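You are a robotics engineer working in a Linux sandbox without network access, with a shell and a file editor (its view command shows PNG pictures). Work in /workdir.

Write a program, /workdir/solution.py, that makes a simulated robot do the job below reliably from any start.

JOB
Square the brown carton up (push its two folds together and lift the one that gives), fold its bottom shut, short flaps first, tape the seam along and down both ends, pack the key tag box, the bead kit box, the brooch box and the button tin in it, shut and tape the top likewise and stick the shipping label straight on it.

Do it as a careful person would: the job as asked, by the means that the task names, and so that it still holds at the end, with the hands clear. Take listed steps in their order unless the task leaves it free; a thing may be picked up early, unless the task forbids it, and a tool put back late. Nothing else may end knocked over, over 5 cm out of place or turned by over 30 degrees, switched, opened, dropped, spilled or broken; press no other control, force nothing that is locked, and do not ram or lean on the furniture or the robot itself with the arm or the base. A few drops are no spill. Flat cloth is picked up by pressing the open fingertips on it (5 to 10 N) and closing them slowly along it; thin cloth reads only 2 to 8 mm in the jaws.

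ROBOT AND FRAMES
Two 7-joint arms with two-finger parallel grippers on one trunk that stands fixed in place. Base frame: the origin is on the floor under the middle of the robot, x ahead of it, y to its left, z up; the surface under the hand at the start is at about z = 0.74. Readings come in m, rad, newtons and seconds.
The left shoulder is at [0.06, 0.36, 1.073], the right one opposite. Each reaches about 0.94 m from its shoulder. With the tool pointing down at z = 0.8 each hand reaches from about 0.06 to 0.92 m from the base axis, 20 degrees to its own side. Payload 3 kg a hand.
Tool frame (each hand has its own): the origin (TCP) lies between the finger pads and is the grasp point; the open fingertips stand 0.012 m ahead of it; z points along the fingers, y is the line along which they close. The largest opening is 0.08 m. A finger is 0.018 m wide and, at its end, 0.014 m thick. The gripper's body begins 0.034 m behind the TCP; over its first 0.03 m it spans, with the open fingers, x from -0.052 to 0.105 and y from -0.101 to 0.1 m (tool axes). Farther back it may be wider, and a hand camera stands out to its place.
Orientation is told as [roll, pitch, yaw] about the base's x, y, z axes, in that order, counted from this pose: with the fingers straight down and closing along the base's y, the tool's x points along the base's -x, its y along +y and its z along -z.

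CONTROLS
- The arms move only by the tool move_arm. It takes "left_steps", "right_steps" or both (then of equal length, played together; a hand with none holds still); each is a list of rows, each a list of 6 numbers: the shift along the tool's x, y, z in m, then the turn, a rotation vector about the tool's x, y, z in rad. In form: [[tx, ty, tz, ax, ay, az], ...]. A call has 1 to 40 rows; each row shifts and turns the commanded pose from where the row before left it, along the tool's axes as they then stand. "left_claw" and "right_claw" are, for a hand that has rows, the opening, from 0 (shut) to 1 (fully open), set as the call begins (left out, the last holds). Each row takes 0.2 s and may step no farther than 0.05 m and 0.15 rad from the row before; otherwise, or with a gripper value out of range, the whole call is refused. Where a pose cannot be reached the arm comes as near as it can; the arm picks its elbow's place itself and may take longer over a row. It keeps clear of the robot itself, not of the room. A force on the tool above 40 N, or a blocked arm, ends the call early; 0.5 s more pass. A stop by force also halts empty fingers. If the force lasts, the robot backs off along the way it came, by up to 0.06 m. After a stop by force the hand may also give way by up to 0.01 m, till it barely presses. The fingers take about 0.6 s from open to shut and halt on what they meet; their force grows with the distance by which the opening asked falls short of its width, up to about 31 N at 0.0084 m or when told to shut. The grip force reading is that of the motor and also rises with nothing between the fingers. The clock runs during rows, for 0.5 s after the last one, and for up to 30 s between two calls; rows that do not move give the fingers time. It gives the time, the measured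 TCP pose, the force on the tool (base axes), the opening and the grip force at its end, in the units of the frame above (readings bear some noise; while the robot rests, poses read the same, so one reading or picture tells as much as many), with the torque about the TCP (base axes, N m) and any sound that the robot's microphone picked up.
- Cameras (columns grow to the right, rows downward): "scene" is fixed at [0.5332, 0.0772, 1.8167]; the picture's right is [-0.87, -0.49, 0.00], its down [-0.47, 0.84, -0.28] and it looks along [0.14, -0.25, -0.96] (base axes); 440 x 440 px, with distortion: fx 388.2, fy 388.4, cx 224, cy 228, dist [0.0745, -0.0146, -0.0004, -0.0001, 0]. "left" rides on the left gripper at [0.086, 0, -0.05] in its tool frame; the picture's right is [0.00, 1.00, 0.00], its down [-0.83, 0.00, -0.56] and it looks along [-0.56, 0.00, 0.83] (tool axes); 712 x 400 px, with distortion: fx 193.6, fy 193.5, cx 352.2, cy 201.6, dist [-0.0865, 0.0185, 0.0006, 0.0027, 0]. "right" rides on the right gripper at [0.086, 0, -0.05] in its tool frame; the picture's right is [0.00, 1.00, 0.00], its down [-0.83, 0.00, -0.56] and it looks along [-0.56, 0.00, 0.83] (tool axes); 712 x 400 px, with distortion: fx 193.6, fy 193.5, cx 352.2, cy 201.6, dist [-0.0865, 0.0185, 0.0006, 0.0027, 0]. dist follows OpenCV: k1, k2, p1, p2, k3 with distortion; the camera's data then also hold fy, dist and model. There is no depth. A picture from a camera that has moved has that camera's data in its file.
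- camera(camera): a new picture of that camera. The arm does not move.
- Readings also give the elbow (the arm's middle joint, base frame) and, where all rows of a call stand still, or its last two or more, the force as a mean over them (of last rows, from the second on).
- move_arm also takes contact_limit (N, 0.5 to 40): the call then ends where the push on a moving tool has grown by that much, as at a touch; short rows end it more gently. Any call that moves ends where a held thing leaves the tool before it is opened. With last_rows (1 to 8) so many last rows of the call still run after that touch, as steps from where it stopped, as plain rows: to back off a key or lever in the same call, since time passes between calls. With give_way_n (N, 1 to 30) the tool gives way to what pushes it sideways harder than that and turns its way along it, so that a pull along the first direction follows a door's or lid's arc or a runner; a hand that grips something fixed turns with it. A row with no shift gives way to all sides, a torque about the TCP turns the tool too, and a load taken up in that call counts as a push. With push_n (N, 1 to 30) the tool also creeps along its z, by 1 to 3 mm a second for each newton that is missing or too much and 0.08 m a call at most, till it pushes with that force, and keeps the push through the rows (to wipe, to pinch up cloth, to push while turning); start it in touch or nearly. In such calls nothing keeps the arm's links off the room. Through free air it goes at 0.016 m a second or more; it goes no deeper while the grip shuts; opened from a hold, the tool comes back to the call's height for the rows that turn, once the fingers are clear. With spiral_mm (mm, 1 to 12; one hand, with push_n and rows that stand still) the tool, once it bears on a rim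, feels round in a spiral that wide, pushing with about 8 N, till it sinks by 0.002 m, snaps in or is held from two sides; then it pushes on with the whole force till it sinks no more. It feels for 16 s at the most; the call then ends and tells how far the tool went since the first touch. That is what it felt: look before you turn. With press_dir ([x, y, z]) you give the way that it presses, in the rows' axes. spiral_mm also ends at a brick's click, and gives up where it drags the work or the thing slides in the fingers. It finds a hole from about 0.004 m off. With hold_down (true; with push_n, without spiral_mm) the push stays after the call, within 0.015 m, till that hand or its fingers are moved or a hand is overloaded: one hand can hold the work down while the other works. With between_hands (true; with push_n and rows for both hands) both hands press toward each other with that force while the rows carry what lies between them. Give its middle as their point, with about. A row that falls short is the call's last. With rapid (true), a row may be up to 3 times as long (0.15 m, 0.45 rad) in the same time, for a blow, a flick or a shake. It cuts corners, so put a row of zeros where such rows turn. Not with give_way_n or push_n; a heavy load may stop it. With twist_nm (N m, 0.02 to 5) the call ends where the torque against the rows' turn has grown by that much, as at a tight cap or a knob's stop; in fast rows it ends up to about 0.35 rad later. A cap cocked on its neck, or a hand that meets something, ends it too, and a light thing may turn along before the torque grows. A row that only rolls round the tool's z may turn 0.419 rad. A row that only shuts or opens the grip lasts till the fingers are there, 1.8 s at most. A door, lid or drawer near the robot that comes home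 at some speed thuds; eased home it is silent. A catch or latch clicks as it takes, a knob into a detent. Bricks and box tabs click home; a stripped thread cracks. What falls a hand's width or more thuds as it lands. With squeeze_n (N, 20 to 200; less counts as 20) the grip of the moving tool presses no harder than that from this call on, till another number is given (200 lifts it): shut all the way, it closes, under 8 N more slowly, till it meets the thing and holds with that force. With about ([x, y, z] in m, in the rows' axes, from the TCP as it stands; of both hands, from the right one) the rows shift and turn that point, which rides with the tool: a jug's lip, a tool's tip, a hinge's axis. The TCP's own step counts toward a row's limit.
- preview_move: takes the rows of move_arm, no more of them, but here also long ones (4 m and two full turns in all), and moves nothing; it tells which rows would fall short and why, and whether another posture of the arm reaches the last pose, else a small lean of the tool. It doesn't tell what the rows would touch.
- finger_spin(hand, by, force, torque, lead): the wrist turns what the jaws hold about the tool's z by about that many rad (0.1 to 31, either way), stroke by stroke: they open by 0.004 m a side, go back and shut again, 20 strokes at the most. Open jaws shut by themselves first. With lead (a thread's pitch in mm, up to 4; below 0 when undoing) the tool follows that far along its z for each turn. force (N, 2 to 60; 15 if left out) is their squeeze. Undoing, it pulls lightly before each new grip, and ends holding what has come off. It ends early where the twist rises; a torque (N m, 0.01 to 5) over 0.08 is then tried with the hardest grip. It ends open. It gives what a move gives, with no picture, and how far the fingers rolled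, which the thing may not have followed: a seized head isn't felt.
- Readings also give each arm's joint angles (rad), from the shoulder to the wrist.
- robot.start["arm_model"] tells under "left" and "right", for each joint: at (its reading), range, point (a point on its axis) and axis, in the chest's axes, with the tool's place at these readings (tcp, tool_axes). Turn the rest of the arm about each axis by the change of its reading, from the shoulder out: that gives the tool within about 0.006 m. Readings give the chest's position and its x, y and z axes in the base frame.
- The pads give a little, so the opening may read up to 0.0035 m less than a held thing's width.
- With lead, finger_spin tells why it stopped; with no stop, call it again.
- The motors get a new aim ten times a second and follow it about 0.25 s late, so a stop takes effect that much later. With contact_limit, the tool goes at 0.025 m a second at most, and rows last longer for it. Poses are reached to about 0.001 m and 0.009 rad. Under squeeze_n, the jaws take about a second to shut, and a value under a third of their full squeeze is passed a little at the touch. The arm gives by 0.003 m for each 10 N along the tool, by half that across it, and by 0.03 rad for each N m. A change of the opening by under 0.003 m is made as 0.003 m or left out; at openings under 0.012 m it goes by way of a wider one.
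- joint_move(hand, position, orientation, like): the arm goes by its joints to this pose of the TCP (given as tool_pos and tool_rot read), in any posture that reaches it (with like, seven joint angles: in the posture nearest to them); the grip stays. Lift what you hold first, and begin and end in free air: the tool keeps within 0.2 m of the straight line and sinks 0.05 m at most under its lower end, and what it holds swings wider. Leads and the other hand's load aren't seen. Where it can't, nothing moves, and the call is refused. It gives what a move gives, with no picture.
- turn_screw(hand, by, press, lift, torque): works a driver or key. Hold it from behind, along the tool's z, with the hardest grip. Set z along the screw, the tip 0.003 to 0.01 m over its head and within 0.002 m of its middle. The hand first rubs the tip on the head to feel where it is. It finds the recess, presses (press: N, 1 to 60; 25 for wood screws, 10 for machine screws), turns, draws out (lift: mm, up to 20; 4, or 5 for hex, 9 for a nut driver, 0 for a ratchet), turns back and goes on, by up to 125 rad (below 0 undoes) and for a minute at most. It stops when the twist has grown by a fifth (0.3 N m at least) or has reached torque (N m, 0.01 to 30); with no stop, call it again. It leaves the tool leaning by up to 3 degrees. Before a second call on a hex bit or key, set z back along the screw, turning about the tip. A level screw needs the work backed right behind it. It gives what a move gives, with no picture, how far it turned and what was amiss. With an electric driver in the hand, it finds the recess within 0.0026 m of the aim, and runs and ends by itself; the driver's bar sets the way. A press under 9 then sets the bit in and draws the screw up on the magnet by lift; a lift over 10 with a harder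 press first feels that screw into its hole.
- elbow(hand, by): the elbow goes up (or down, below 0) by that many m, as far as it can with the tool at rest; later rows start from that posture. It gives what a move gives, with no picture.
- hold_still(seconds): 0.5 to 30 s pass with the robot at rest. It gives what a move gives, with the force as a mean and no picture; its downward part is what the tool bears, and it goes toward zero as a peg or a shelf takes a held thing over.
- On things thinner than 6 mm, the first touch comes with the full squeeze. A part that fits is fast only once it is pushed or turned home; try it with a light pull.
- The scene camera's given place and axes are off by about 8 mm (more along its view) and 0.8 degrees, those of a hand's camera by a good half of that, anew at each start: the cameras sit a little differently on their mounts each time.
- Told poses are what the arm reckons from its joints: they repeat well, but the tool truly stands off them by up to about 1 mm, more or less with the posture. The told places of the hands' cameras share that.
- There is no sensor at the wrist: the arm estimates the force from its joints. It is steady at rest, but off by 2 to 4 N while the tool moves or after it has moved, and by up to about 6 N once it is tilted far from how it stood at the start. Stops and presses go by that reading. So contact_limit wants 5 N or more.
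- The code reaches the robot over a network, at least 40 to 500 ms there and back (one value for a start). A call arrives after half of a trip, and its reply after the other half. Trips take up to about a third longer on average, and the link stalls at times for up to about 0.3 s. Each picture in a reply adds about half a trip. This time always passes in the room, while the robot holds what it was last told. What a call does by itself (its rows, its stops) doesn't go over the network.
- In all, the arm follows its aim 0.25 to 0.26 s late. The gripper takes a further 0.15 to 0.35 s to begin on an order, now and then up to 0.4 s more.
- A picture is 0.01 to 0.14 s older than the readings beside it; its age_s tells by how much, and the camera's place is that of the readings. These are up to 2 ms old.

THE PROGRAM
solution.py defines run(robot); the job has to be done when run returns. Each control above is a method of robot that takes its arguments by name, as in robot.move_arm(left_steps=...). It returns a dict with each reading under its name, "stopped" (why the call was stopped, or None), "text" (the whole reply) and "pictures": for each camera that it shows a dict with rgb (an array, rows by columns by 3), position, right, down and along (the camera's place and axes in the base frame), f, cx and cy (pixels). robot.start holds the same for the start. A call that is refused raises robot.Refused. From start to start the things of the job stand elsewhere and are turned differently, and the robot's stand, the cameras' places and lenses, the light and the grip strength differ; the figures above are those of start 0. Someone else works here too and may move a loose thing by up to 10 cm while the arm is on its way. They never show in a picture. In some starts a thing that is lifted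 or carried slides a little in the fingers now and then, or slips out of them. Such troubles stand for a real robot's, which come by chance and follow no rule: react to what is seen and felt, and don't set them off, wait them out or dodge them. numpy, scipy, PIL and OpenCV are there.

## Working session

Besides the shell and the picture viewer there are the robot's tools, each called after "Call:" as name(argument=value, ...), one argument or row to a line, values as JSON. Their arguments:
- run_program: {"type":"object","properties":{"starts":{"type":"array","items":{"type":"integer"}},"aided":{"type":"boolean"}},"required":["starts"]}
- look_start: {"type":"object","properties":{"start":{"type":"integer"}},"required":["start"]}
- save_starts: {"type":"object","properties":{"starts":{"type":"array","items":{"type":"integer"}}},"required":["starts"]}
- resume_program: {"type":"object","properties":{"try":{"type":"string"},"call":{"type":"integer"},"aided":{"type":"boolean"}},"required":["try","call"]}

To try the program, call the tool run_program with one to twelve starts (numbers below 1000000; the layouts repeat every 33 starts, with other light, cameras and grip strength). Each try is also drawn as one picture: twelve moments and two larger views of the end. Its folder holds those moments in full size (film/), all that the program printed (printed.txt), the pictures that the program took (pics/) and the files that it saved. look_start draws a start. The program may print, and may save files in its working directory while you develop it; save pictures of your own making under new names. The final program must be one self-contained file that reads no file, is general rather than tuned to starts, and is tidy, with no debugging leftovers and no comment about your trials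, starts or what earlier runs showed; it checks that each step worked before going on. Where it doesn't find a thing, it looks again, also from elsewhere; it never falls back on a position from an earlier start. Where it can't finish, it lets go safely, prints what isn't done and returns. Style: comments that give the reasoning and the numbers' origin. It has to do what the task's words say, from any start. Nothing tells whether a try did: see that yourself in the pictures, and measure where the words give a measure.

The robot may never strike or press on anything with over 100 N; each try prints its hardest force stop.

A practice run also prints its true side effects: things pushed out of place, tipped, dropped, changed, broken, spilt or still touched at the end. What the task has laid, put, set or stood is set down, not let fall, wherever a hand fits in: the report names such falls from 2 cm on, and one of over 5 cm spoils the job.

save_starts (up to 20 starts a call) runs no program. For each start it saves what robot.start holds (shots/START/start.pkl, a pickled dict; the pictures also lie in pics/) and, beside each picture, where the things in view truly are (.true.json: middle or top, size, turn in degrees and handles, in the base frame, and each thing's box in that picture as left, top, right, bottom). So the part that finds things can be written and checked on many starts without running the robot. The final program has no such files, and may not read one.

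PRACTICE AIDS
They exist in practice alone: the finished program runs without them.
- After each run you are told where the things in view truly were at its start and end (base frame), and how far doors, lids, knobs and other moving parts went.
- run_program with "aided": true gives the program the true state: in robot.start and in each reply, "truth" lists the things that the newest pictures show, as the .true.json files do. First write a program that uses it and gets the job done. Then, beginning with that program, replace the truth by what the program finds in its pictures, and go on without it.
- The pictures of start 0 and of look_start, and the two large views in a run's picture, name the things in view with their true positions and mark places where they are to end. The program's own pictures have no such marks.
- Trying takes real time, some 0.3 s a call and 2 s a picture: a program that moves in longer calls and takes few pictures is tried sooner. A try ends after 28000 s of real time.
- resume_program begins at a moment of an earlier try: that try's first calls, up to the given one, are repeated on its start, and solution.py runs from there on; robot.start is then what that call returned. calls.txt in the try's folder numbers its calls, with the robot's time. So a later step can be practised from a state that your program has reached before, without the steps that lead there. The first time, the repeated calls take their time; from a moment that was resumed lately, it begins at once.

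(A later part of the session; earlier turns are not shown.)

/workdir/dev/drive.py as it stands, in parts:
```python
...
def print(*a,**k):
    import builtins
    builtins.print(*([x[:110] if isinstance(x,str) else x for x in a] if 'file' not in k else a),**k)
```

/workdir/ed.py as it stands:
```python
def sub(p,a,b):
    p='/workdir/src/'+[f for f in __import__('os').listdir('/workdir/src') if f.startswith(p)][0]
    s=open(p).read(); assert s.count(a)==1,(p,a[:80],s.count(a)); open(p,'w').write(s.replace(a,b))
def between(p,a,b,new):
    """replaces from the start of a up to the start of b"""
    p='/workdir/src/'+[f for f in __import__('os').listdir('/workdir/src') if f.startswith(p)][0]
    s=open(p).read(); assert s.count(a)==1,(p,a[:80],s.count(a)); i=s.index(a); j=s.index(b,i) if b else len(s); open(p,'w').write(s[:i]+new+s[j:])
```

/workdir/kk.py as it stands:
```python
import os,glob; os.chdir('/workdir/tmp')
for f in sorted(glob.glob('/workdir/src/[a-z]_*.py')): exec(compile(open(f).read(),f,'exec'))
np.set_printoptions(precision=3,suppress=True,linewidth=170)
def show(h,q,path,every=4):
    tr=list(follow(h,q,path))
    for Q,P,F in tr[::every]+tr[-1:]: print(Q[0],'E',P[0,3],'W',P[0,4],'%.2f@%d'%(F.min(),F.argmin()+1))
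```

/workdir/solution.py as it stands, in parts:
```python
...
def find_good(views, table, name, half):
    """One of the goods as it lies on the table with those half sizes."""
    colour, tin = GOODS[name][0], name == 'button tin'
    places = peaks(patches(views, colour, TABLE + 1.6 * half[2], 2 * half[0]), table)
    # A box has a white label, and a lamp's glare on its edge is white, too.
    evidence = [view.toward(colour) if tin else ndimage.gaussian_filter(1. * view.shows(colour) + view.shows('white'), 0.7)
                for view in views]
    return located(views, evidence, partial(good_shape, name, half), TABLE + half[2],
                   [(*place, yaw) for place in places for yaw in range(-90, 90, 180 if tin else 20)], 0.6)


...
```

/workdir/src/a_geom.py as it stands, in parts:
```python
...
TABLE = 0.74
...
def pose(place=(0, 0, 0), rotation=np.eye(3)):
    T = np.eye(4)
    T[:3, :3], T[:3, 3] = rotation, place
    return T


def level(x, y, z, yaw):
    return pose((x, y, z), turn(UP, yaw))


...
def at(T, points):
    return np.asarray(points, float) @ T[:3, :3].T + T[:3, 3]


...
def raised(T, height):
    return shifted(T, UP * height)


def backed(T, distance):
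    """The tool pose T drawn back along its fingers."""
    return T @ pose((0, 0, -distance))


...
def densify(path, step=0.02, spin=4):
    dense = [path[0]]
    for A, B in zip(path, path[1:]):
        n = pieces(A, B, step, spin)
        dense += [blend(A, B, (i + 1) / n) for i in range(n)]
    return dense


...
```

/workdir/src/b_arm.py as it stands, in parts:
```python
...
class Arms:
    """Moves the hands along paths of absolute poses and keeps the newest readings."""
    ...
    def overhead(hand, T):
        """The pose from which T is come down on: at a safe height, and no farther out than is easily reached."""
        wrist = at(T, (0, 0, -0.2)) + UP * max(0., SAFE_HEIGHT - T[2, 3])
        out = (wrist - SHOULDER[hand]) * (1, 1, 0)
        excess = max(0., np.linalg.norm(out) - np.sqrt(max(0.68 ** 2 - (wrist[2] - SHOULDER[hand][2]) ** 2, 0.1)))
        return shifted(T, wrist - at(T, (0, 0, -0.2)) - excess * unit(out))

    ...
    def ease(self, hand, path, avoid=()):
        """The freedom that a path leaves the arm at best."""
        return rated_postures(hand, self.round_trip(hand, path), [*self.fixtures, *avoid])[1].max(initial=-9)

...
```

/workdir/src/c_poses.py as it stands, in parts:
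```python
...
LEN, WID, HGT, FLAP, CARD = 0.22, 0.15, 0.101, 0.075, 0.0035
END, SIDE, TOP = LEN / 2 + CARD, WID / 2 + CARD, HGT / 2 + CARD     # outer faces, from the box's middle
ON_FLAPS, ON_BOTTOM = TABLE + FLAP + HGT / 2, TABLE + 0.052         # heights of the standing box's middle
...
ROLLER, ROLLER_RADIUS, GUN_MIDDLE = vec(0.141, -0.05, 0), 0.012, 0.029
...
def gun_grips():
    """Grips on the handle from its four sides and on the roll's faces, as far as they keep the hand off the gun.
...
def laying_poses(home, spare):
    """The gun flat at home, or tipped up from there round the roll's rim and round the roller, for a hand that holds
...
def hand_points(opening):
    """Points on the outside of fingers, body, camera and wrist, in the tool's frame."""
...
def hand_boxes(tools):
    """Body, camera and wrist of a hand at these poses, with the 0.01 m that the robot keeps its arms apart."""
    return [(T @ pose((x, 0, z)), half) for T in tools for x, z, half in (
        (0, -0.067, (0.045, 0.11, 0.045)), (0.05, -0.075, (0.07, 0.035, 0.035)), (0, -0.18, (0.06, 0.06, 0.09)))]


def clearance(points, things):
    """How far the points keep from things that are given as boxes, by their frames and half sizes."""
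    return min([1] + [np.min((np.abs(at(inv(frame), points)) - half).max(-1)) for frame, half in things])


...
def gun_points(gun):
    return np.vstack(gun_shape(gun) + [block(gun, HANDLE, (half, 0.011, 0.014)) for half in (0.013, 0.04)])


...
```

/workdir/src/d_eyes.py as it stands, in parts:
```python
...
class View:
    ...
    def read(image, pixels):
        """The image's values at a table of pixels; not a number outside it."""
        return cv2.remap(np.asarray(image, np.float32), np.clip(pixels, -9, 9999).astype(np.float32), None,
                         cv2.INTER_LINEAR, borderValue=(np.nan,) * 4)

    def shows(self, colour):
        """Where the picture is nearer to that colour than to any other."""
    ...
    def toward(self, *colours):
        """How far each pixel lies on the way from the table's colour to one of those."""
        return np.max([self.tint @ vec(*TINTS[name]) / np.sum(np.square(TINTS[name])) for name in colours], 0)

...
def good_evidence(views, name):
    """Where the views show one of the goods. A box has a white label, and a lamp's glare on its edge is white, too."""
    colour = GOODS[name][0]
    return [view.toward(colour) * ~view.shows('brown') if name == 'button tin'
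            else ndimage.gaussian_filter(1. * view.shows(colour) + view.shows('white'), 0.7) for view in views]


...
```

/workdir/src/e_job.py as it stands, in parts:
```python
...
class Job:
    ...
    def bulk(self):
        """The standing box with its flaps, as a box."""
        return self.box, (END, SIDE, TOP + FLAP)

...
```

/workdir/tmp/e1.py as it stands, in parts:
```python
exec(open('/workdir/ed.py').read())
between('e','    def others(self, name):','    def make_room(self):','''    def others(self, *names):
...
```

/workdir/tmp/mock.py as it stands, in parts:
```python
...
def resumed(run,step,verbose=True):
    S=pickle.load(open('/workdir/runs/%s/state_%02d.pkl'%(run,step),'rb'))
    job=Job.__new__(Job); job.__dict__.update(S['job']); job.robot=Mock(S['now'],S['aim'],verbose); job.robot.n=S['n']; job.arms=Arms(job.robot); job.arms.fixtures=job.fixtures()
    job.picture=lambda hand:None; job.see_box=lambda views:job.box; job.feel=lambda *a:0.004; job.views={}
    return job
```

```bash
cd /workdir; python3 - <<'EOF'
exec(open('/workdir/ed.py').read())
sub('d',"view.toward(colour) * ~view.shows('brown') if","view.toward(colour) if")
EOF
cd tmp; cat > wh.py <<'EOF'
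exec(open('/workdir/tmp/mock.py').read())
job=self=resumed(sys.argv[1],5,False); job.box=level(*job.site,ON_FLAPS,-53)
spare = level(job.front + 0.2, -0.48, TABLE + GUN_MIDDLE, -90)
def G(x,y,z,*ypr):
    g=pose((x,y,z),Rotation.from_euler('ZYX',ypr,degrees=True).as_matrix()); return raised(g,TABLE-gun_points(g)[:,2].min())
things = self.leaflet + [(raised(self.box, -FLAP), (END, SIDE, TOP + FLAP)), (pose(), (2, 2, TABLE))]
def room(tools,things=things): return clearance(np.vstack([at(T, hand_points(0.08)) for T in tools]), things)
for gun in (G(*spare[:3,3],-90,-4,177),):
    def descent(grip): return hand_boxes(densify([Arms.overhead('right', backed(gun @ grip, 0.08)), backed(gun @ grip, 0.08)]))
    grips = [grip for grip in gun_grips() if clearance(gun_points(gun), descent(grip)) > 0]
    ok=[g for g in grips if room([backed(gun@g,b) for b in (0,0.06)])>0.003]
    print('gun low',gun_points(gun)[:,2].min(),len(gun_grips()),len(grips),len(ok),spare[:2,3])
    for grip in ok:
        txt=''
        for k,laid in enumerate(laying_poses(self.gun,spare)):
            if k<14: continue
            r=room([backed(laid @ grip, back) for back in (0, 0.06)])
            if not((laid @ grip)[2, 2] < 0 and r > 0.003): txt+=' | %d z%.2f r%.3f'%(k,(laid@grip)[2,2],r); continue
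            for height in (max(gun[2, 3], laid[2, 3]) + 0.04, 1.02):
                way = [pose((*place[:2, 3], height), T[:3, :3]) for place, T in ((gun, gun), (spare, gun), (spare, laid), (laid, laid))]
                path = [backed(gun @ grip, 0.08)] + [T @ grip for T in [gun, *way, laid]] + [backed(laid @ grip, 0.06)]
                fr=[min(room(densify(path[2:-2]),[t]), clearance(np.vstack([gun_points(T) for T in densify(way)]), [t])) for t in things]
                txt+=' | %d %.2f %.3f e%.2f'%(k,height,min(fr),self.arms.ease('right', path, [self.bulk()]))
        print(np.round(grip[:3,3],3),np.round((gun@grip)[:3,2],2),np.round((gun@grip)[:3,0],1),'e0 %.2f'%self.arms.ease('right',[backed(gun@grip,0.08),gun@grip],[self.bulk()]),txt[:300])
EOF
python3 wh.py 133_start21; python3 wh.py 133_start27; grep -h -A1 "fallen \[.*17[0-9]\]\|fallen \[.*180\]" ../runs/1[12]*/log.txt ../runs/13*/log.txt | grep -v "^--" | cut -c1-120 | grep -B1 "PLAN grip" | tail -30
```

```text
gun low 0.74 32 16 3 [ 0.715 -0.48 ]
[-0.07  -0.016 -0.003] [-0.05 -0.07 -1.  ] [ 0.  -1.   0.1] e0 0.37  | 14 z0.09 r-0.033 | 15 z0.08 r-0.011 | 16 z0.08 r0.016
[-0.07  -0.016 -0.003] [-0.05 -0.07 -1.  ] [-0.   1.  -0.1] e0 0.17  | 14 z0.09 r-0.033 | 15 z0.08 r-0.011 | 16 z0.08 r0.016
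[-0.07  -0.016 -0.003] [-0.05 -0.53 -0.85] [ 0.  -0.8  0.5] e0 -0.15  | 14 z0.08 r-0.033 | 15 0.85 0.034 e-0.16 | 15 1.02 0.060 e-0.16 | 16 0.86 0.040 e-0.16 | 16 1.02 0.080 e-0.16
gun low 0.74 32 24 3 [ 0.575 -0.48 ]
[-0.07  -0.016 -0.003] [-0.05 -0.07 -1.  ] [ 0.  -1.   0.1] e0 0.63  | 14 z0.09 r-0.033 | 15 z0.08 r-0.011 | 16 z0.08 r0.016
[-0.07  -0.016 -0.003] [-0.05 -0.07 -1.  ] [-0.   1.  -0.1] e0 0.10  | 14 z0.09 r-0.033 | 15 z0.08 r-0.011 | 16 z0.08 r0.016
[-0.07  -0.016 -0.003] [-0.05 -0.53 -0.85] [ 0.  -0.8  0.5] e0 0.16  | 14 z0.08 r-0.033 | 15 0.85 0.040 e0.09 | 15 1.02 0.075 e0.08 | 16 0.86 0.040 e0.09 | 16 1.02 0.095 e-0.18
  PLAN grip [-0.045 -0.017 0] z [0 0 1] laid ypr [-101 0 -180]
  SEE#918 fallen [0.637 -0.476 0.763] ypr [-93 -5 178] s0.51 true ([0.637, -0.476, 0.768], -92.0, 174)
  PLAN grip [-0.045 -0.016 0] z [-0 0 1] laid ypr [-101 0 -180]
  SEE#938 fallen [0.636 -0.476 0.764] ypr [-92 -4 177] s0.52 true ([0.636, -0.476, 0.767], -92.0, 175)
  PLAN grip [-0.045 -0.016 -0] z [0 0 1] laid ypr [-101 0 -180]
  SEE#958 fallen [0.635 -0.473 0.764] ypr [-92 -7 -177] s0.45 true ([0.635, -0.474, 0.767], -91.0, 175)
  PLAN grip [-0.045 -0.016 0] z [0 0 1] laid ypr [-101 0 180]
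  SEE#978 fallen [0.635 -0.476 0.762] ypr [-91 -6 -177] s0.49 true ([0.633, -0.477, 0.767], -90.0, 176)
  PLAN grip [-0.045 -0.016 0] z [0 0 1] laid ypr [-101 0 -180]
  SEE#998 fallen [0.631 -0.477 0.764] ypr [-92 -4 177] s0.51 true ([0.631, -0.477, 0.767], -92.0, 175)
  PLAN grip [-0.045 -0.016 0] z [0 0 1] laid ypr [-101 0 -180]
  SEE#1018 fallen [0.633 -0.474 0.765] ypr [-94 -5 -179] s0.51 true ([0.633, -0.474, 0.767], -93.0, 176)
  PLAN grip [-0.045 -0.016 0] z [0.77 0 0.64] laid ypr [-101 30 -85]
  SEE#1058 fallen [0.689 -0.524 0.765] ypr [-91 -5 -179] s0.49 true ([0.688, -0.524, 0.767], -90.0, 176)
  PLAN grip [-0.07 -0.017 0] z [0.47 0 0.88] laid ypr [-101 15 -85]
--
  SEE#249 fallen [0.736 -0.485 0.766] ypr [93 -1 173] s0.58 true ([0.734, -0.484, 0.767], 94.0, 176)
  PLAN grip [-0.045 -0.016 0] z [-0 0 1] laid ypr [-121 0 -180]
--
  SEE#297 fallen [0.706 -0.5 0.773] ypr [91 -2 178] s0.42 true ([0.705, -0.5, 0.767], 92.0, 174)
  PLAN grip [-0.07 -0.017 0] z [0.47 0 0.88] laid ypr [-121 15 -85]
--
  SEE#709 fallen [0.586 -0.46 0.766] ypr [166 -3 177] s0.63 true ([0.588, -0.46, 0.767], 166.0, 176)
  PLAN grip [-0.07 -0.017 0] z [0.47 0 0.88] laid ypr [-91 15 -85]
--
  SEE#964 fallen [0.585 -0.417 0.77] ypr [161 1 178] s0.59 true ([0.589, -0.419, 0.769], 162.0, 180)
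  PLAN grip [-0.07 -0.016 0] z [0.47 0 0.88] laid ypr [-114 15 -85]
--
  SEE#430 fallen [0.588 -0.476 0.768] ypr [172 -3 177] s0.72 true ([0.59, -0.475, 0.767], 173.0, 176)
  PLAN grip [-0.07 -0.016 0] z [0.47 0 0.88] laid ypr [-123 15 -85]
```

```bash
cd /workdir; wc -l src/*.py; ls; cat mk.sh; grep -n "def " src/e_job.py
```

```text
   134 src/a_geom.py
   270 src/b_arm.py
   281 src/c_poses.py
   417 src/d_eyes.py
   937 src/e_job.py
  2039 total
col.py
dev
ed.py
kk.py
kt.py
last.sh
lay.py
lg.sh
lg2.sh
lq.sh
mk.sh
old
pics
plans.py
rec.py
runs
shots
solution.py
src
start0
tab.py
tmp
v.py
#!/bin/bash
# mk.sh [last step] [run_dir step] [extra dev file]: builds a development solution.py
cd /workdir
python3 - "$@" <<'PY'
import sys,glob,base64,zlib,pickle,ast
a=sys.argv[1:]; last=int(a[0]) if a else 99; state=''
if len(a)>2:
    f=glob.glob('runs/%s*/state_%02d.pkl'%(a[1],int(a[2])))[0]; raw=open(f,'rb').read(); state=base64.b64encode(zlib.compress(raw)).decode()
    print('resume',f.split('/')[1],'call',pickle.loads(raw)['n'])
s=''.join(open(f).read() for f in sorted(glob.glob('src/*.py'))+['dev/hooks.py','dev/drive.py']+a[3:])+'LAST=%d\nSTATE=%r\n'%(last,state)
ast.parse(s); open('solution.py','w').write(s)
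PY
15:    def __init__(self, robot):
28:    def steps(self):
35:    def attempt(self, name, step):
50:    def let_go(self):
70:    def picture(self, hand):
75:    def look(self, poses):
81:    def retire(self, hand):
88:    def seek(self, name, find, hands, near, round_by=0.):
96:    def locate(self, name, find, hand, places, away):
108:    def approach(self, name, find, place, plan, avoid=()):
121:    def feel(self, hand, direction, force, give, reach, sound=None):
137:    def rake(self, hand, path, avoid=()):
144:    def expect(self, flaps, angle):
149:    def see_box(self, views):
150:        def on_its_side(floor, skew):
168:    def measure_box(self, hands=HANDS):
171:        def find(views):
176:    def see_flat(self, views):
179:    def survey(self):
205:    def fixtures(self):
211:    def bulk(self):
215:    def others(self, *names):
220:    def make_room(self):
223:        def drawback(site):
249:    def flat_way(self, flat):
251:        def drawback(way):
259:    def drag(self):
261:        def plan(flat):
284:    def grasps(self, name, choices=None, shift=0):
302:    def best_grasp(self, name, choices, onward):
311:    def pick(self, name, choices, onward):
315:        def find(views):
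323:        def plan(place):
339:    def take_hold(self, name):
344:    def free_place(self, name, *following):
351:        def lack(place, things):
362:        def drawback(first):
369:    def put_aside(self, name, *following):
375:        def goal(grasp):
390:    def draw_out(self, name):
396:        def drawback(way):
403:        def room(path):
416:    def settle(self):
435:    def nudge(self, name, good):
441:        def choice(way, yaw):
462:    def set_down(self, path, hand='left'):
468:    def square_up(self):
472:        def plan(flat):
479:        def lifted(press):
483:        def opened(angle, rise=0.):
486:        def right_alone(angles, press, down):
512:    def roll(self, box, goal, along):
520:        def go(part, **options):
529:    def stand_up(self):
536:    def turn_over(self):
549:    def fold(self):
566:    def stroke(self, flap, seen):
589:    def crease(self, flap):
591:        def on_face(angles):
607:    def spin(self, by):
619:            def both(frames, beyond, height=0.):
637:    def tape(self):
660:    def ways_to_tape(self, gun):
667:    def take_gun(self):
671:        def plan(gun):
683:    def grip_gun(self, tool, state):
692:    def run_tape(self):
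711:    def put_gun(self):
727:    def fetch_gun(self):
756:    def way_home(self, gun, spare):
760:        def room(tools):
763:        def drawback(choice):
769:        def descent(grip):
787:    def bend_near_flap(self, there, back, opening):
803:    def pack(self):
828:    def look_into_box(self):
839:    def put_in(self, name, offset, lean, y, beneath, gap):
842:        def way_in(grasp):
870:    def clear_feeder(self):
874:        def drawback(site):
884:    def stick_label(self):
896:    def lay_label(self):
899:        def plan(label):
930:def run(robot):
```

```bash
cd /workdir; sed -n 1,147p src/e_job.py
```

```text
# ---------------------------------------------------------------- the job

# The hand's body just fits between the short flaps, so the goods go in a row across the middle, two high.
# For each: the grasp's offset and lean, which let the camera clear the near rim, then its y, what it lies on,
# and how high over that or over the table it is brought there.
PACKING = (('bead kit box', 0.029, 8, 0.03, None, 0.015), ('brooch box', 0, 12, -0.046, None, 0.019),
           ('key tag box', 0.029, 8, 0.031, 'bead kit box', 0.008), ('button tin', 0, 12, -0.045, 'brooch box', 0.008))


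class Job:
    """The steps of the job. Each goes on from the state that it finds, so that it can be tried again."""

    def __init__(self, robot):
        self.robot, self.arms = robot, Arms(robot)
        self.mounts = {hand: np.zeros(6) for hand in HANDS}
        self.views = {hand: View(hand, robot.start['pictures'][hand], self.mounts) for hand in HANDS}      # the newest
        self.site = vec(0.62, -0.11)        # where both arms have most freedom for all that is done to the carton
        self.box, self.bottom = None, 0     # its frame, and how far the lower flaps are folded in
        self.flaps, self.former = np.zeros(4), []       # the upper flaps' angles, and those that they may still have
        self.inside = {}                    # how much the open box showed of each of the goods' colours
        self.gun_state = 'at home'          # or 'in use', or 'astray'
        self.missed = []                    # grips on the fallen gun that have not worked
        self.half = {name: half for name, (_, half) in GOODS.items()}       # the goods' half sizes as they lie
        self.handled = None                 # the one of the goods that was gone for and isn't put down yet

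    def steps(self):
        return (('looking at the table', self.survey), ('making room', self.make_room),
                ('squaring the carton up', self.square_up), ('standing it bottom up', self.stand_up),
                ('folding the bottom', self.fold), ('taping the bottom', self.tape),
                ('turning it over', self.turn_over), ('packing', self.pack), ('folding the top', self.fold),
                ('taping the top', self.tape), ('labelling', self.stick_label))

    def attempt(self, name, step):
        """Tries a step till it works, and gives whether it did. It bears with a dozen slips, or four other troubles."""
        troubles = 0
        while troubles < 12:
            try:
                if troubles and self.box is not None:
                    self.measure_box()
                step()
                return True
            except Trouble as trouble:
                print('Trouble in %s: %s' % (name, trouble))
                troubles += 1 if isinstance(trouble, Slipped) else 3
                self.let_go()
        return False

    def let_go(self):
        """Puts down what the hands hold, and draws them back from what they touch."""
        arms = self.arms
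        with suppress(Trouble):
            if arms.holds('right') and self.gun_state == 'in use':
                arms.move({'right': raised(arms.measured('right'), 0.08)}, step=0.01)
                self.put_gun()
        for hand in HANDS:
            with suppress(Trouble):
                if arms.holds(hand):
                    self.set_down([raised(arms.aim[hand], TABLE + 0.015 - arms.aim[hand][2, 3])], hand)
            if arms.aim[hand][2, 3] < SAFE_HEIGHT - 0.01:
                with suppress(Trouble):
                    arms.grip({hand: arms.width(hand) + 0.014})
                with suppress(Trouble):
                    back = backed(arms.aim[hand], 0.03)
                    arms.move({hand: [back, raised(back, 0.06)]}, step=0.01)

    # ------------------------------------------------------------ looking and feeling

    def picture(self, hand):
        picture = self.robot.camera(camera=hand)['pictures'][hand]
        self.views[hand] = View(hand, picture, self.mounts, self.views[hand].table)
        return self.views[hand]

    def look(self, poses):
        with suppress(Hindered):        # a picture from wherever the hand has got to is of use as well
            self.arms.prepare_all({hand: [T] * 2 for hand, T in poses.items()}, self.site)
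            self.arms.move(poses, opening={hand: 0.08 for hand in poses})
        return [self.picture(hand) for hand in poses]

    def retire(self, hand):
        """Takes a hand out of the other one's way, to where its camera still has the site in view."""
        watching = shifted(view_pose(vec(*self.site, ON_FLAPS), 55 * OUTWARD[hand]), (-0.08, -0.28 * OUTWARD[hand], 0))
        if distance(self.arms.aim[hand], watching) > 0.01:
            self.arms.prepare(hand, [watching] * 2)
            self.arms.grip({hand: 0.08})

    def seek(self, name, find, hands, near, round_by=0.):
        """Looks for a thing where it was last seen, and then from farther off and from other sides."""
        for azimuths, away in (((-55, 55 + round_by), 0.42), ((-40, 40), 0.56), ((-95, 95), 0.5)):
            found = find(self.look({hand: view_pose(near[:3, 3], azimuths[HANDS.index(hand)], away) for hand in hands}))
            if found is not None:
                return found
        raise Trouble('the %s is not to be seen' % name)

    def locate(self, name, find, hand, places, away):
        """Looks round one place after the other for a thing that has fallen. What is seen far off the pictures'
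        middle is looked at again."""
        for _ in range(6):
            place, *places = places
            found = find([self.look({hand: view_pose(vec(*place, TABLE + 0.04), azimuth * OUTWARD[hand], away)})[0]
                          for azimuth in (-20, 35, 90)], self.table)
            if found is not None and np.linalg.norm(found[:2, 3] - place) < 0.13:
                return found
            places = places + [place] if found is None else [found[:2, 3]] + places
        raise Trouble('the %s is not to be seen' % name)

    def approach(self, name, find, place, plan, avoid=()):
        """Brings the hands to the first poses of the paths plan(place), which are over the thing, and looks at
        it again from there. If it has been moved, begins anew. Gives the thing's place."""
        for _ in range(4):
            paths = plan(place)
            self.arms.prepare_all(paths, self.site, avoid)
            self.arms.move({hand: path[0] for hand, path in paths.items()}, opening={hand: 0.08 for hand in paths})
            seen = find([self.picture(hand) for hand in paths])
            if seen is not None and distance(seen, place) < 0.012 and angle_between(seen, place) < 8:
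                return seen
            place = self.seek(name, find, list(paths), place) if seen is None else seen
        raise Trouble('the %s does not stay in place' % name)

    def feel(self, hand, direction, force, give, reach, sound=None):
        """Goes on in that direction till the hand pushes with `force`, or till the sound is heard, and gives how far
        that was. `give` is how far the hand yields to a newton."""
        self.arms.move({hand: self.arms.aim[hand]}, dwell=1)
        free, gone = self.arms.force(hand), 0.
        for _ in range(20):
            missing = force - (free - self.arms.force(hand)) @ direction
            if abs(missing) < 1.5 or sound and sound in self.arms.sounds:
                return gone
            step = min(missing * give, 0.004)
            gone += step
            if gone > reach:
                break
            self.arms.move({hand: shifted(self.arms.aim[hand], step * direction)}, dwell=2)
        raise Trouble('the %s hand does not feel what it should press on' % hand)

    def rake(self, hand, path, avoid=()):
        """Presses on a thing with 10 N and takes it along: the fingertips grip it better than the table."""
        self.arms.prepare(hand, path, avoid)
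        self.arms.move({hand: path[:3]}, opening={hand: 0}, step=0.015)
        last = raised(path[-1], 0.005 - self.feel(hand, -UP, 10, 0.0004, 0.025))
        self.arms.move({hand: [last, raised(last, 0.05)]}, step=0.008)

    def expect(self, flaps, angle):
        """Notes the angle at which those upper flaps are to rest. Till they are seen, they may also stand as before."""
        self.former.append(self.flaps)
        self.flaps = np.where([flap in flaps for flap in FLAPS], angle, self.flaps)
```

```bash
cd /workdir; sed -n 637,802p src/e_job.py; cat tmp/wh2.py; cat tmp/wh.py
```

```text
    def tape(self):
        """The wrist can't take the gun round both corners, so each half is taped from its own end, overlapping."""
        if self.gun_state != 'at home':
            self.fetch_gun()
            self.measure_box()
        for tries in count():
            bare = [hand for hand in HANDS if not taped(self.views.values(), self.box, OUTWARD[hand])]
            if not bare:
                return
            if tries == 3:
                raise Trouble('the tape does not hold')
            self.spin(TAPE_YAW - heading(self.box[:3, 0]) - 180 * ('right' not in bare))
            self.arms.prepare('right', [raised(self.gun, 0.17) @ GUN_GRIP, self.gun @ GUN_GRIP])
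            self.arms.prepare('left', [hold_pose(self.box, 0.08), hold_pose(self.box, 0)])
            self.arms.move({'left': hold_pose(self.box, 0.07)}, opening={'left': 0.08})
            self.arms.move({'left': hold_pose(self.box, -0.007)}, step=0.008)
            self.take_gun()
            self.run_tape()
            self.put_gun()
            self.arms.move({'left': hold_pose(self.box, 0.07)}, step=0.015)
            self.retire('left')
            self.measure_box(['right'])

    def ways_to_tape(self, gun):
        """The gun is lifted, swung round over free table and tipped on its edge on the way to the box."""
        work = tape_way(self.box)
        ways = [[raised(gun, 0.27), level(0.7, -0.45, 1.08, heading(gun[:3, 0]) + by),
                 raised(work[0], max(0, 1.05 - (work[0] @ GUN_GRIP)[2, 3]))] for by in (-70, -35, 0, 30, 60)]
        return [[T @ GUN_GRIP for T in way + work + way[::-1]] for way in ways]

    def take_gun(self):
        """Takes the gun up and brings it over the box's end, by the easiest of the ways."""
        chosen = []

        def plan(gun):
            tool = gun @ GUN_GRIP
            paths = [[raised(tool, 0.17), tool] + way + [tool] for way in self.ways_to_tape(gun)]
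            chosen[:] = paths[self.arms.easiest('right', paths)]
            return {'right': chosen}
        gun = self.approach('tape gun', lambda views: find_gun(views, self.table), self.gun, plan)
        if distance(gun, self.gun) > 0.025:
            self.gun = gun      # someone has given it another place
        self.grip_gun(gun @ GUN_GRIP, 'in use')
        self.arms.move({'right': chosen[2:5]}, step=0.03, spin=6)
        self.arms.swivel('right', chosen[5:-3])

    def grip_gun(self, tool, state):
        self.arms.move({'right': backed(tool, 0.06)}, opening={'right': 0.08})
        self.arms.move({'right': tool}, step=0.012)
        self.gun_state = state
        self.arms.grip({'right': 0}, squeeze_n=200)
        if not self.arms.holds('right'):
            raise Trouble('the tape gun is not in the hand')
        self.arms.move({'right': raised(tool, 0.03)}, step=0.01)

    def run_tape(self):
        way, along, arms = [gun @ GUN_GRIP for gun in tape_way(self.box)], self.box[:3, 0], self.arms
        arms.sounds = ''
        # The tape's end takes from about 6 N on, and then the tape is heard coming off the roll.
        for force in (8, 11, 14):
            arms.move({'right': way[:2]}, step=0.02)
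            self.feel('right', -along, force, 0.0007, 0.03, 'rip')
            arms.move({'right': raised(arms.aim['right'], 0.047)}, step=0.005)
            if 'rip' in arms.sounds:
                break
            arms.move({'right': shifted(arms.aim['right'], 0.03 * along)}, step=0.01)
        else:
            raise Trouble('the tape does not take')
        arms.move({'right': way[2:5]}, step=0.012, spin=5)
        self.feel('right', -UP, 8, 0.0004, 0.02)
        self.expect(FLAPS, 90)
        arms.move({'right': shifted(arms.aim['right'], -along * (END + 0.003))}, step=0.008)
        arms.move({'right': [raised(arms.aim['right'], 0.02), way[-1]]}, step=0.015)

    def put_gun(self):
        """Goes back by a way that the arm can follow from its present posture, or else changes that."""
        arms, tool = self.arms, self.gun @ GUN_GRIP
        ways = [way[-3:] for way in self.ways_to_tape(self.gun)]
        if distance(arms.aim['right'], tool) < 0.3:
            ways = [[raised(tool, max(0.1, arms.aim['right'][2, 3] - tool[2, 3]))]]
        with suppress(Hindered):
            arms.move({'right': max(ways, key=lambda way: arms.ease_now('right', way + [tool]))}, step=0.03, spin=6)
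            arms.swivel('right', [tool])
        if angle_between(arms.aim['right'], tool) > 1 or arms.ease_now('right', [tool]) < 0:
            arms.prepare('right', [raised(tool, 0.17), tool])
        arms.move({'right': [raised(tool, 0.1), raised(tool, 0.015)]}, step=0.02)
        self.set_down([raised(tool, -0.002)], 'right')
        self.gun_state = 'at home'
        arms.move({'right': raised(tool, 0.15)}, opening={'right': 0.05}, step=0.02)

    def fetch_gun(self):
        """Brings the gun back from wherever and however it has fallen, till it is seen lying in its place."""
        arms, near = self.arms, at(self.box, (0.3, 0, 0))[:2]
        # Here it swings round clear of everything, and at this heading the arm can tip it up farthest.
        spare = level(self.front + 0.2, -0.48, TABLE + GUN_MIDDLE, -90)
        self.retire('left')
        for _ in range(8):
            gun = self.locate('tape gun', find_fallen_gun, 'right', [near, self.gun[:2, 3], self.site], 0.46)
            if distance(gun, self.gun) < 0.015 and angle_between(gun, self.gun) < 10:
                self.gun_state = 'at home'
                return
            path = self.way_home(gun, spare)
            if path is None:
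                top = vec(*at(gun, ROLL)[:2], gun_shape(gun)[1][:, 2].max())
                way = 0.1 * unit((spare - gun)[:3, 3] * (1, 1, 0))
                self.rake('right', raking_path(top, 40, unit((top - SHOULDER['right'])[:2]), way), [self.bulk()])
                near = self.arms.aim['right'][:2, 3]
                continue
            self.missed.append(inv(gun) @ path[1])
            arms.prepare('right', path, [self.bulk()])
            arms.move({'right': path[0]})
            self.grip_gun(path[1], 'astray')
            self.missed = []
            arms.move({'right': path[2:-2] + [raised(path[-2], 0.02)]}, step=0.025, spin=6)
            self.set_down([raised(path[-2], -0.015)], 'right')
            near = (path[-2] @ inv(path[1]) @ gun)[:2, 3]
            arms.move({'right': path[-1]}, opening={'right': 0.08}, step=0.01)
        raise Trouble('the tape gun does not come back to its place')

    def way_home(self, gun, spare):
        """The hand's path with the fallen gun, if there is one. It is carried low unless something is in the way."""
        things = self.leaflet + [(raised(self.box, -FLAP), (END, SIDE, TOP + FLAP)), (pose(), (2, 2, TABLE))]

        def room(tools):
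            return clearance(np.vstack([at(T, hand_points(0.08)) for T in tools]), things)

        def drawback(choice):
            # Best are a flat laying down, a grip near the roll's middle and an upright hand.
            grip, laid = choice
            return (laid[2, 3] - 0.1 * laid[2, 2] + 0.3 * np.linalg.norm(grip[:3, 3] - ROLL) + 0.03 * (gun @ grip)[2, 2]
                    + sum(np.allclose(grip, missed) for missed in self.missed))

        def descent(grip):
            return hand_boxes(densify([Arms.overhead('right', backed(gun @ grip, 0.08)), backed(gun @ grip, 0.08)]))
        grips = [grip for grip in gun_grips() if clearance(gun_points(gun), descent(grip)) > 0]
        choices = [(grip, laid) for grip, laid in product(grips, laying_poses(self.gun, spare))
                   if (laid @ grip)[2, 2] < 0
                   and room([backed(T @ grip, back) for T in (gun, laid) for back in (0, 0.06)]) > 0.003]
        for grip, laid in sorted(choices, key=drawback):
            for height in (max(gun[2, 3], laid[2, 3]) + 0.04, 1.02):
                way = [pose((*place[:2, 3], height), T[:3, :3])
                       for place, T in ((gun, gun), (spare, gun), (spare, laid), (laid, laid))]
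                path = [backed(gun @ grip, 0.08)] + [T @ grip for T in [gun, *way, laid]] + [backed(laid @ grip, 0.06)]
                free = min(room(densify(path[2:-2])), clearance(np.vstack([gun_points(T) for T in densify(way)]), things))
                if free > -0.005 and self.arms.ease('right', path, [self.bulk()]) > 0.1:
                    return path
        return None

    # ------------------------------------------------------------ packing

    def bend_near_flap(self, there, back, opening):
        """The left hand takes the near flap along one path and lets it go along the other, while the right
        hand holds the box by pressing on the right flap's edge."""
        move, brace = self.arms.move, [brace_pose(self.box, height) for height in (0.03, 0.004)]
        self.retire('left')
        self.arms.prepare('right', brace, hand_boxes([Arms.overhead('left', there[0])] + there[::4] + back[::4]))
        move({'right': brace}, opening={'right': 0.07}, step=0.02)
        self.feel('right', -UP, 20, 0.0004, 0.022)
        self.arms.prepare('left', there + back)
        move({'left': there[0]}, opening={'left': opening}, step=0.03)
        move({'left': there[1:]}, step=0.007, dwell=25)
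        move({'left': back}, step=0.015)
        self.retire('left')
        move({'right': brace_pose(self.box, 0.04)}, step=0.015)
        self.measure_box()

import os; os.environ['OMP_NUM_THREADS']=os.environ['OPENBLAS_NUM_THREADS']='1'
exec(open('/workdir/tmp/mock.py').read())
def G(x,y,z,*ypr):
    g=pose((x,y,z),Rotation.from_euler('ZYX',ypr,degrees=True).as_matrix()); return raised(g,TABLE-gun_points(g)[:,2].min())
def one(a):
    run,kind,place=a
    job=resumed(run,5,False); job.box=level(*job.site,ON_FLAPS,-53); job.missed=[]
    spare = level(job.front + 0.2, -0.48, TABLE + GUN_MIDDLE, -90); out=''
    t0=time.time()
    for yaw in range(0,360,30):
        g=G(*(spare[:2,3]+place),0.77,yaw,*{'flat':(0,0),'over':(-4,177),'edgeA':(-21,-92),'edgeB':(-21,92)}[kind])
        p=job.way_home(g,spare)
        if p is None: out+=' -'
        else:
            L=p[-2]@inv(p[1])@g; out+=' H' if distance(L,job.gun)<0.08 and angle_between(L,job.gun)<70 else ' e' if L[2,2]>-0.9 else ' o'
    return '%s %-6s %s %s %.0fs'%(run,kind,place,out,time.time()-t0)
if __name__=='__main__':
    from multiprocessing import Pool
    for r in Pool(2).imap(one,[(run,k,p) for run in sys.argv[1].split(',') for k in sys.argv[2].split(',') for p in ((0,0),(0.07,0))]): print(r,flush=True)
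exec(open('/workdir/tmp/mock.py').read())
job=self=resumed(sys.argv[1],5,False); job.box=level(*job.site,ON_FLAPS,-53)
spare = level(job.front + 0.2, -0.48, TABLE + GUN_MIDDLE, -90)
def G(x,y,z,*ypr):
    g=pose((x,y,z),Rotation.from_euler('ZYX',ypr,degrees=True).as_matrix()); return raised(g,TABLE-gun_points(g)[:,2].min())
things = self.leaflet + [(raised(self.box, -FLAP), (END, SIDE, TOP + FLAP)), (pose(), (2, 2, TABLE))]
def room(tools,things=things): return clearance(np.vstack([at(T, hand_points(0.08)) for T in tools]), things)
for gun in (G(*spare[:3,3],-90,-4,177),):
    def descent(grip): return hand_boxes(densify([Arms.overhead('right', backed(gun @ grip, 0.08)), backed(gun @ grip, 0.08)]))
    grips = [grip for grip in gun_grips() if clearance(gun_points(gun), descent(grip)) > 0]
    ok=[g for g in grips if room([backed(gun@g,b) for b in (0,0.06)])>0.003]
    print('gun low',gun_points(gun)[:,2].min(),len(gun_grips()),len(grips),len(ok),spare[:2,3])
    for grip in ok:
        txt=''
        for k,laid in enumerate(laying_poses(self.gun,spare)):
            if k<14: continue
            r=room([backed(laid @ grip, back) for back in (0, 0.06)])
            if not((laid @ grip)[2, 2] < 0 and r > 0.003): txt+=' | %d z%.2f r%.3f'%(k,(laid@grip)[2,2],r); continue
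            for height in (max(gun[2, 3], laid[2, 3]) + 0.04, 1.02):
                way = [pose((*place[:2, 3], height), T[:3, :3]) for place, T in ((gun, gun), (spare, gun), (spare, laid), (laid, laid))]
                path = [backed(gun @ grip, 0.08)] + [T @ grip for T in [gun, *way, laid]] + [backed(laid @ grip, 0.06)]
                fr=[min(room(densify(path[2:-2]),[t]), clearance(np.vstack([gun_points(T) for T in densify(way)]), [t])) for t in things]
                txt+=' | %d %.2f %.3f e%.2f'%(k,height,min(fr),self.arms.ease('right', path, [self.bulk()]))
        print(np.round(grip[:3,3],3),np.round((gun@grip)[:3,2],2),np.round((gun@grip)[:3,0],1),'e0 %.2f'%self.arms.ease('right',[backed(gun@grip,0.08),gun@grip],[self.bulk()]),txt[:300])
```

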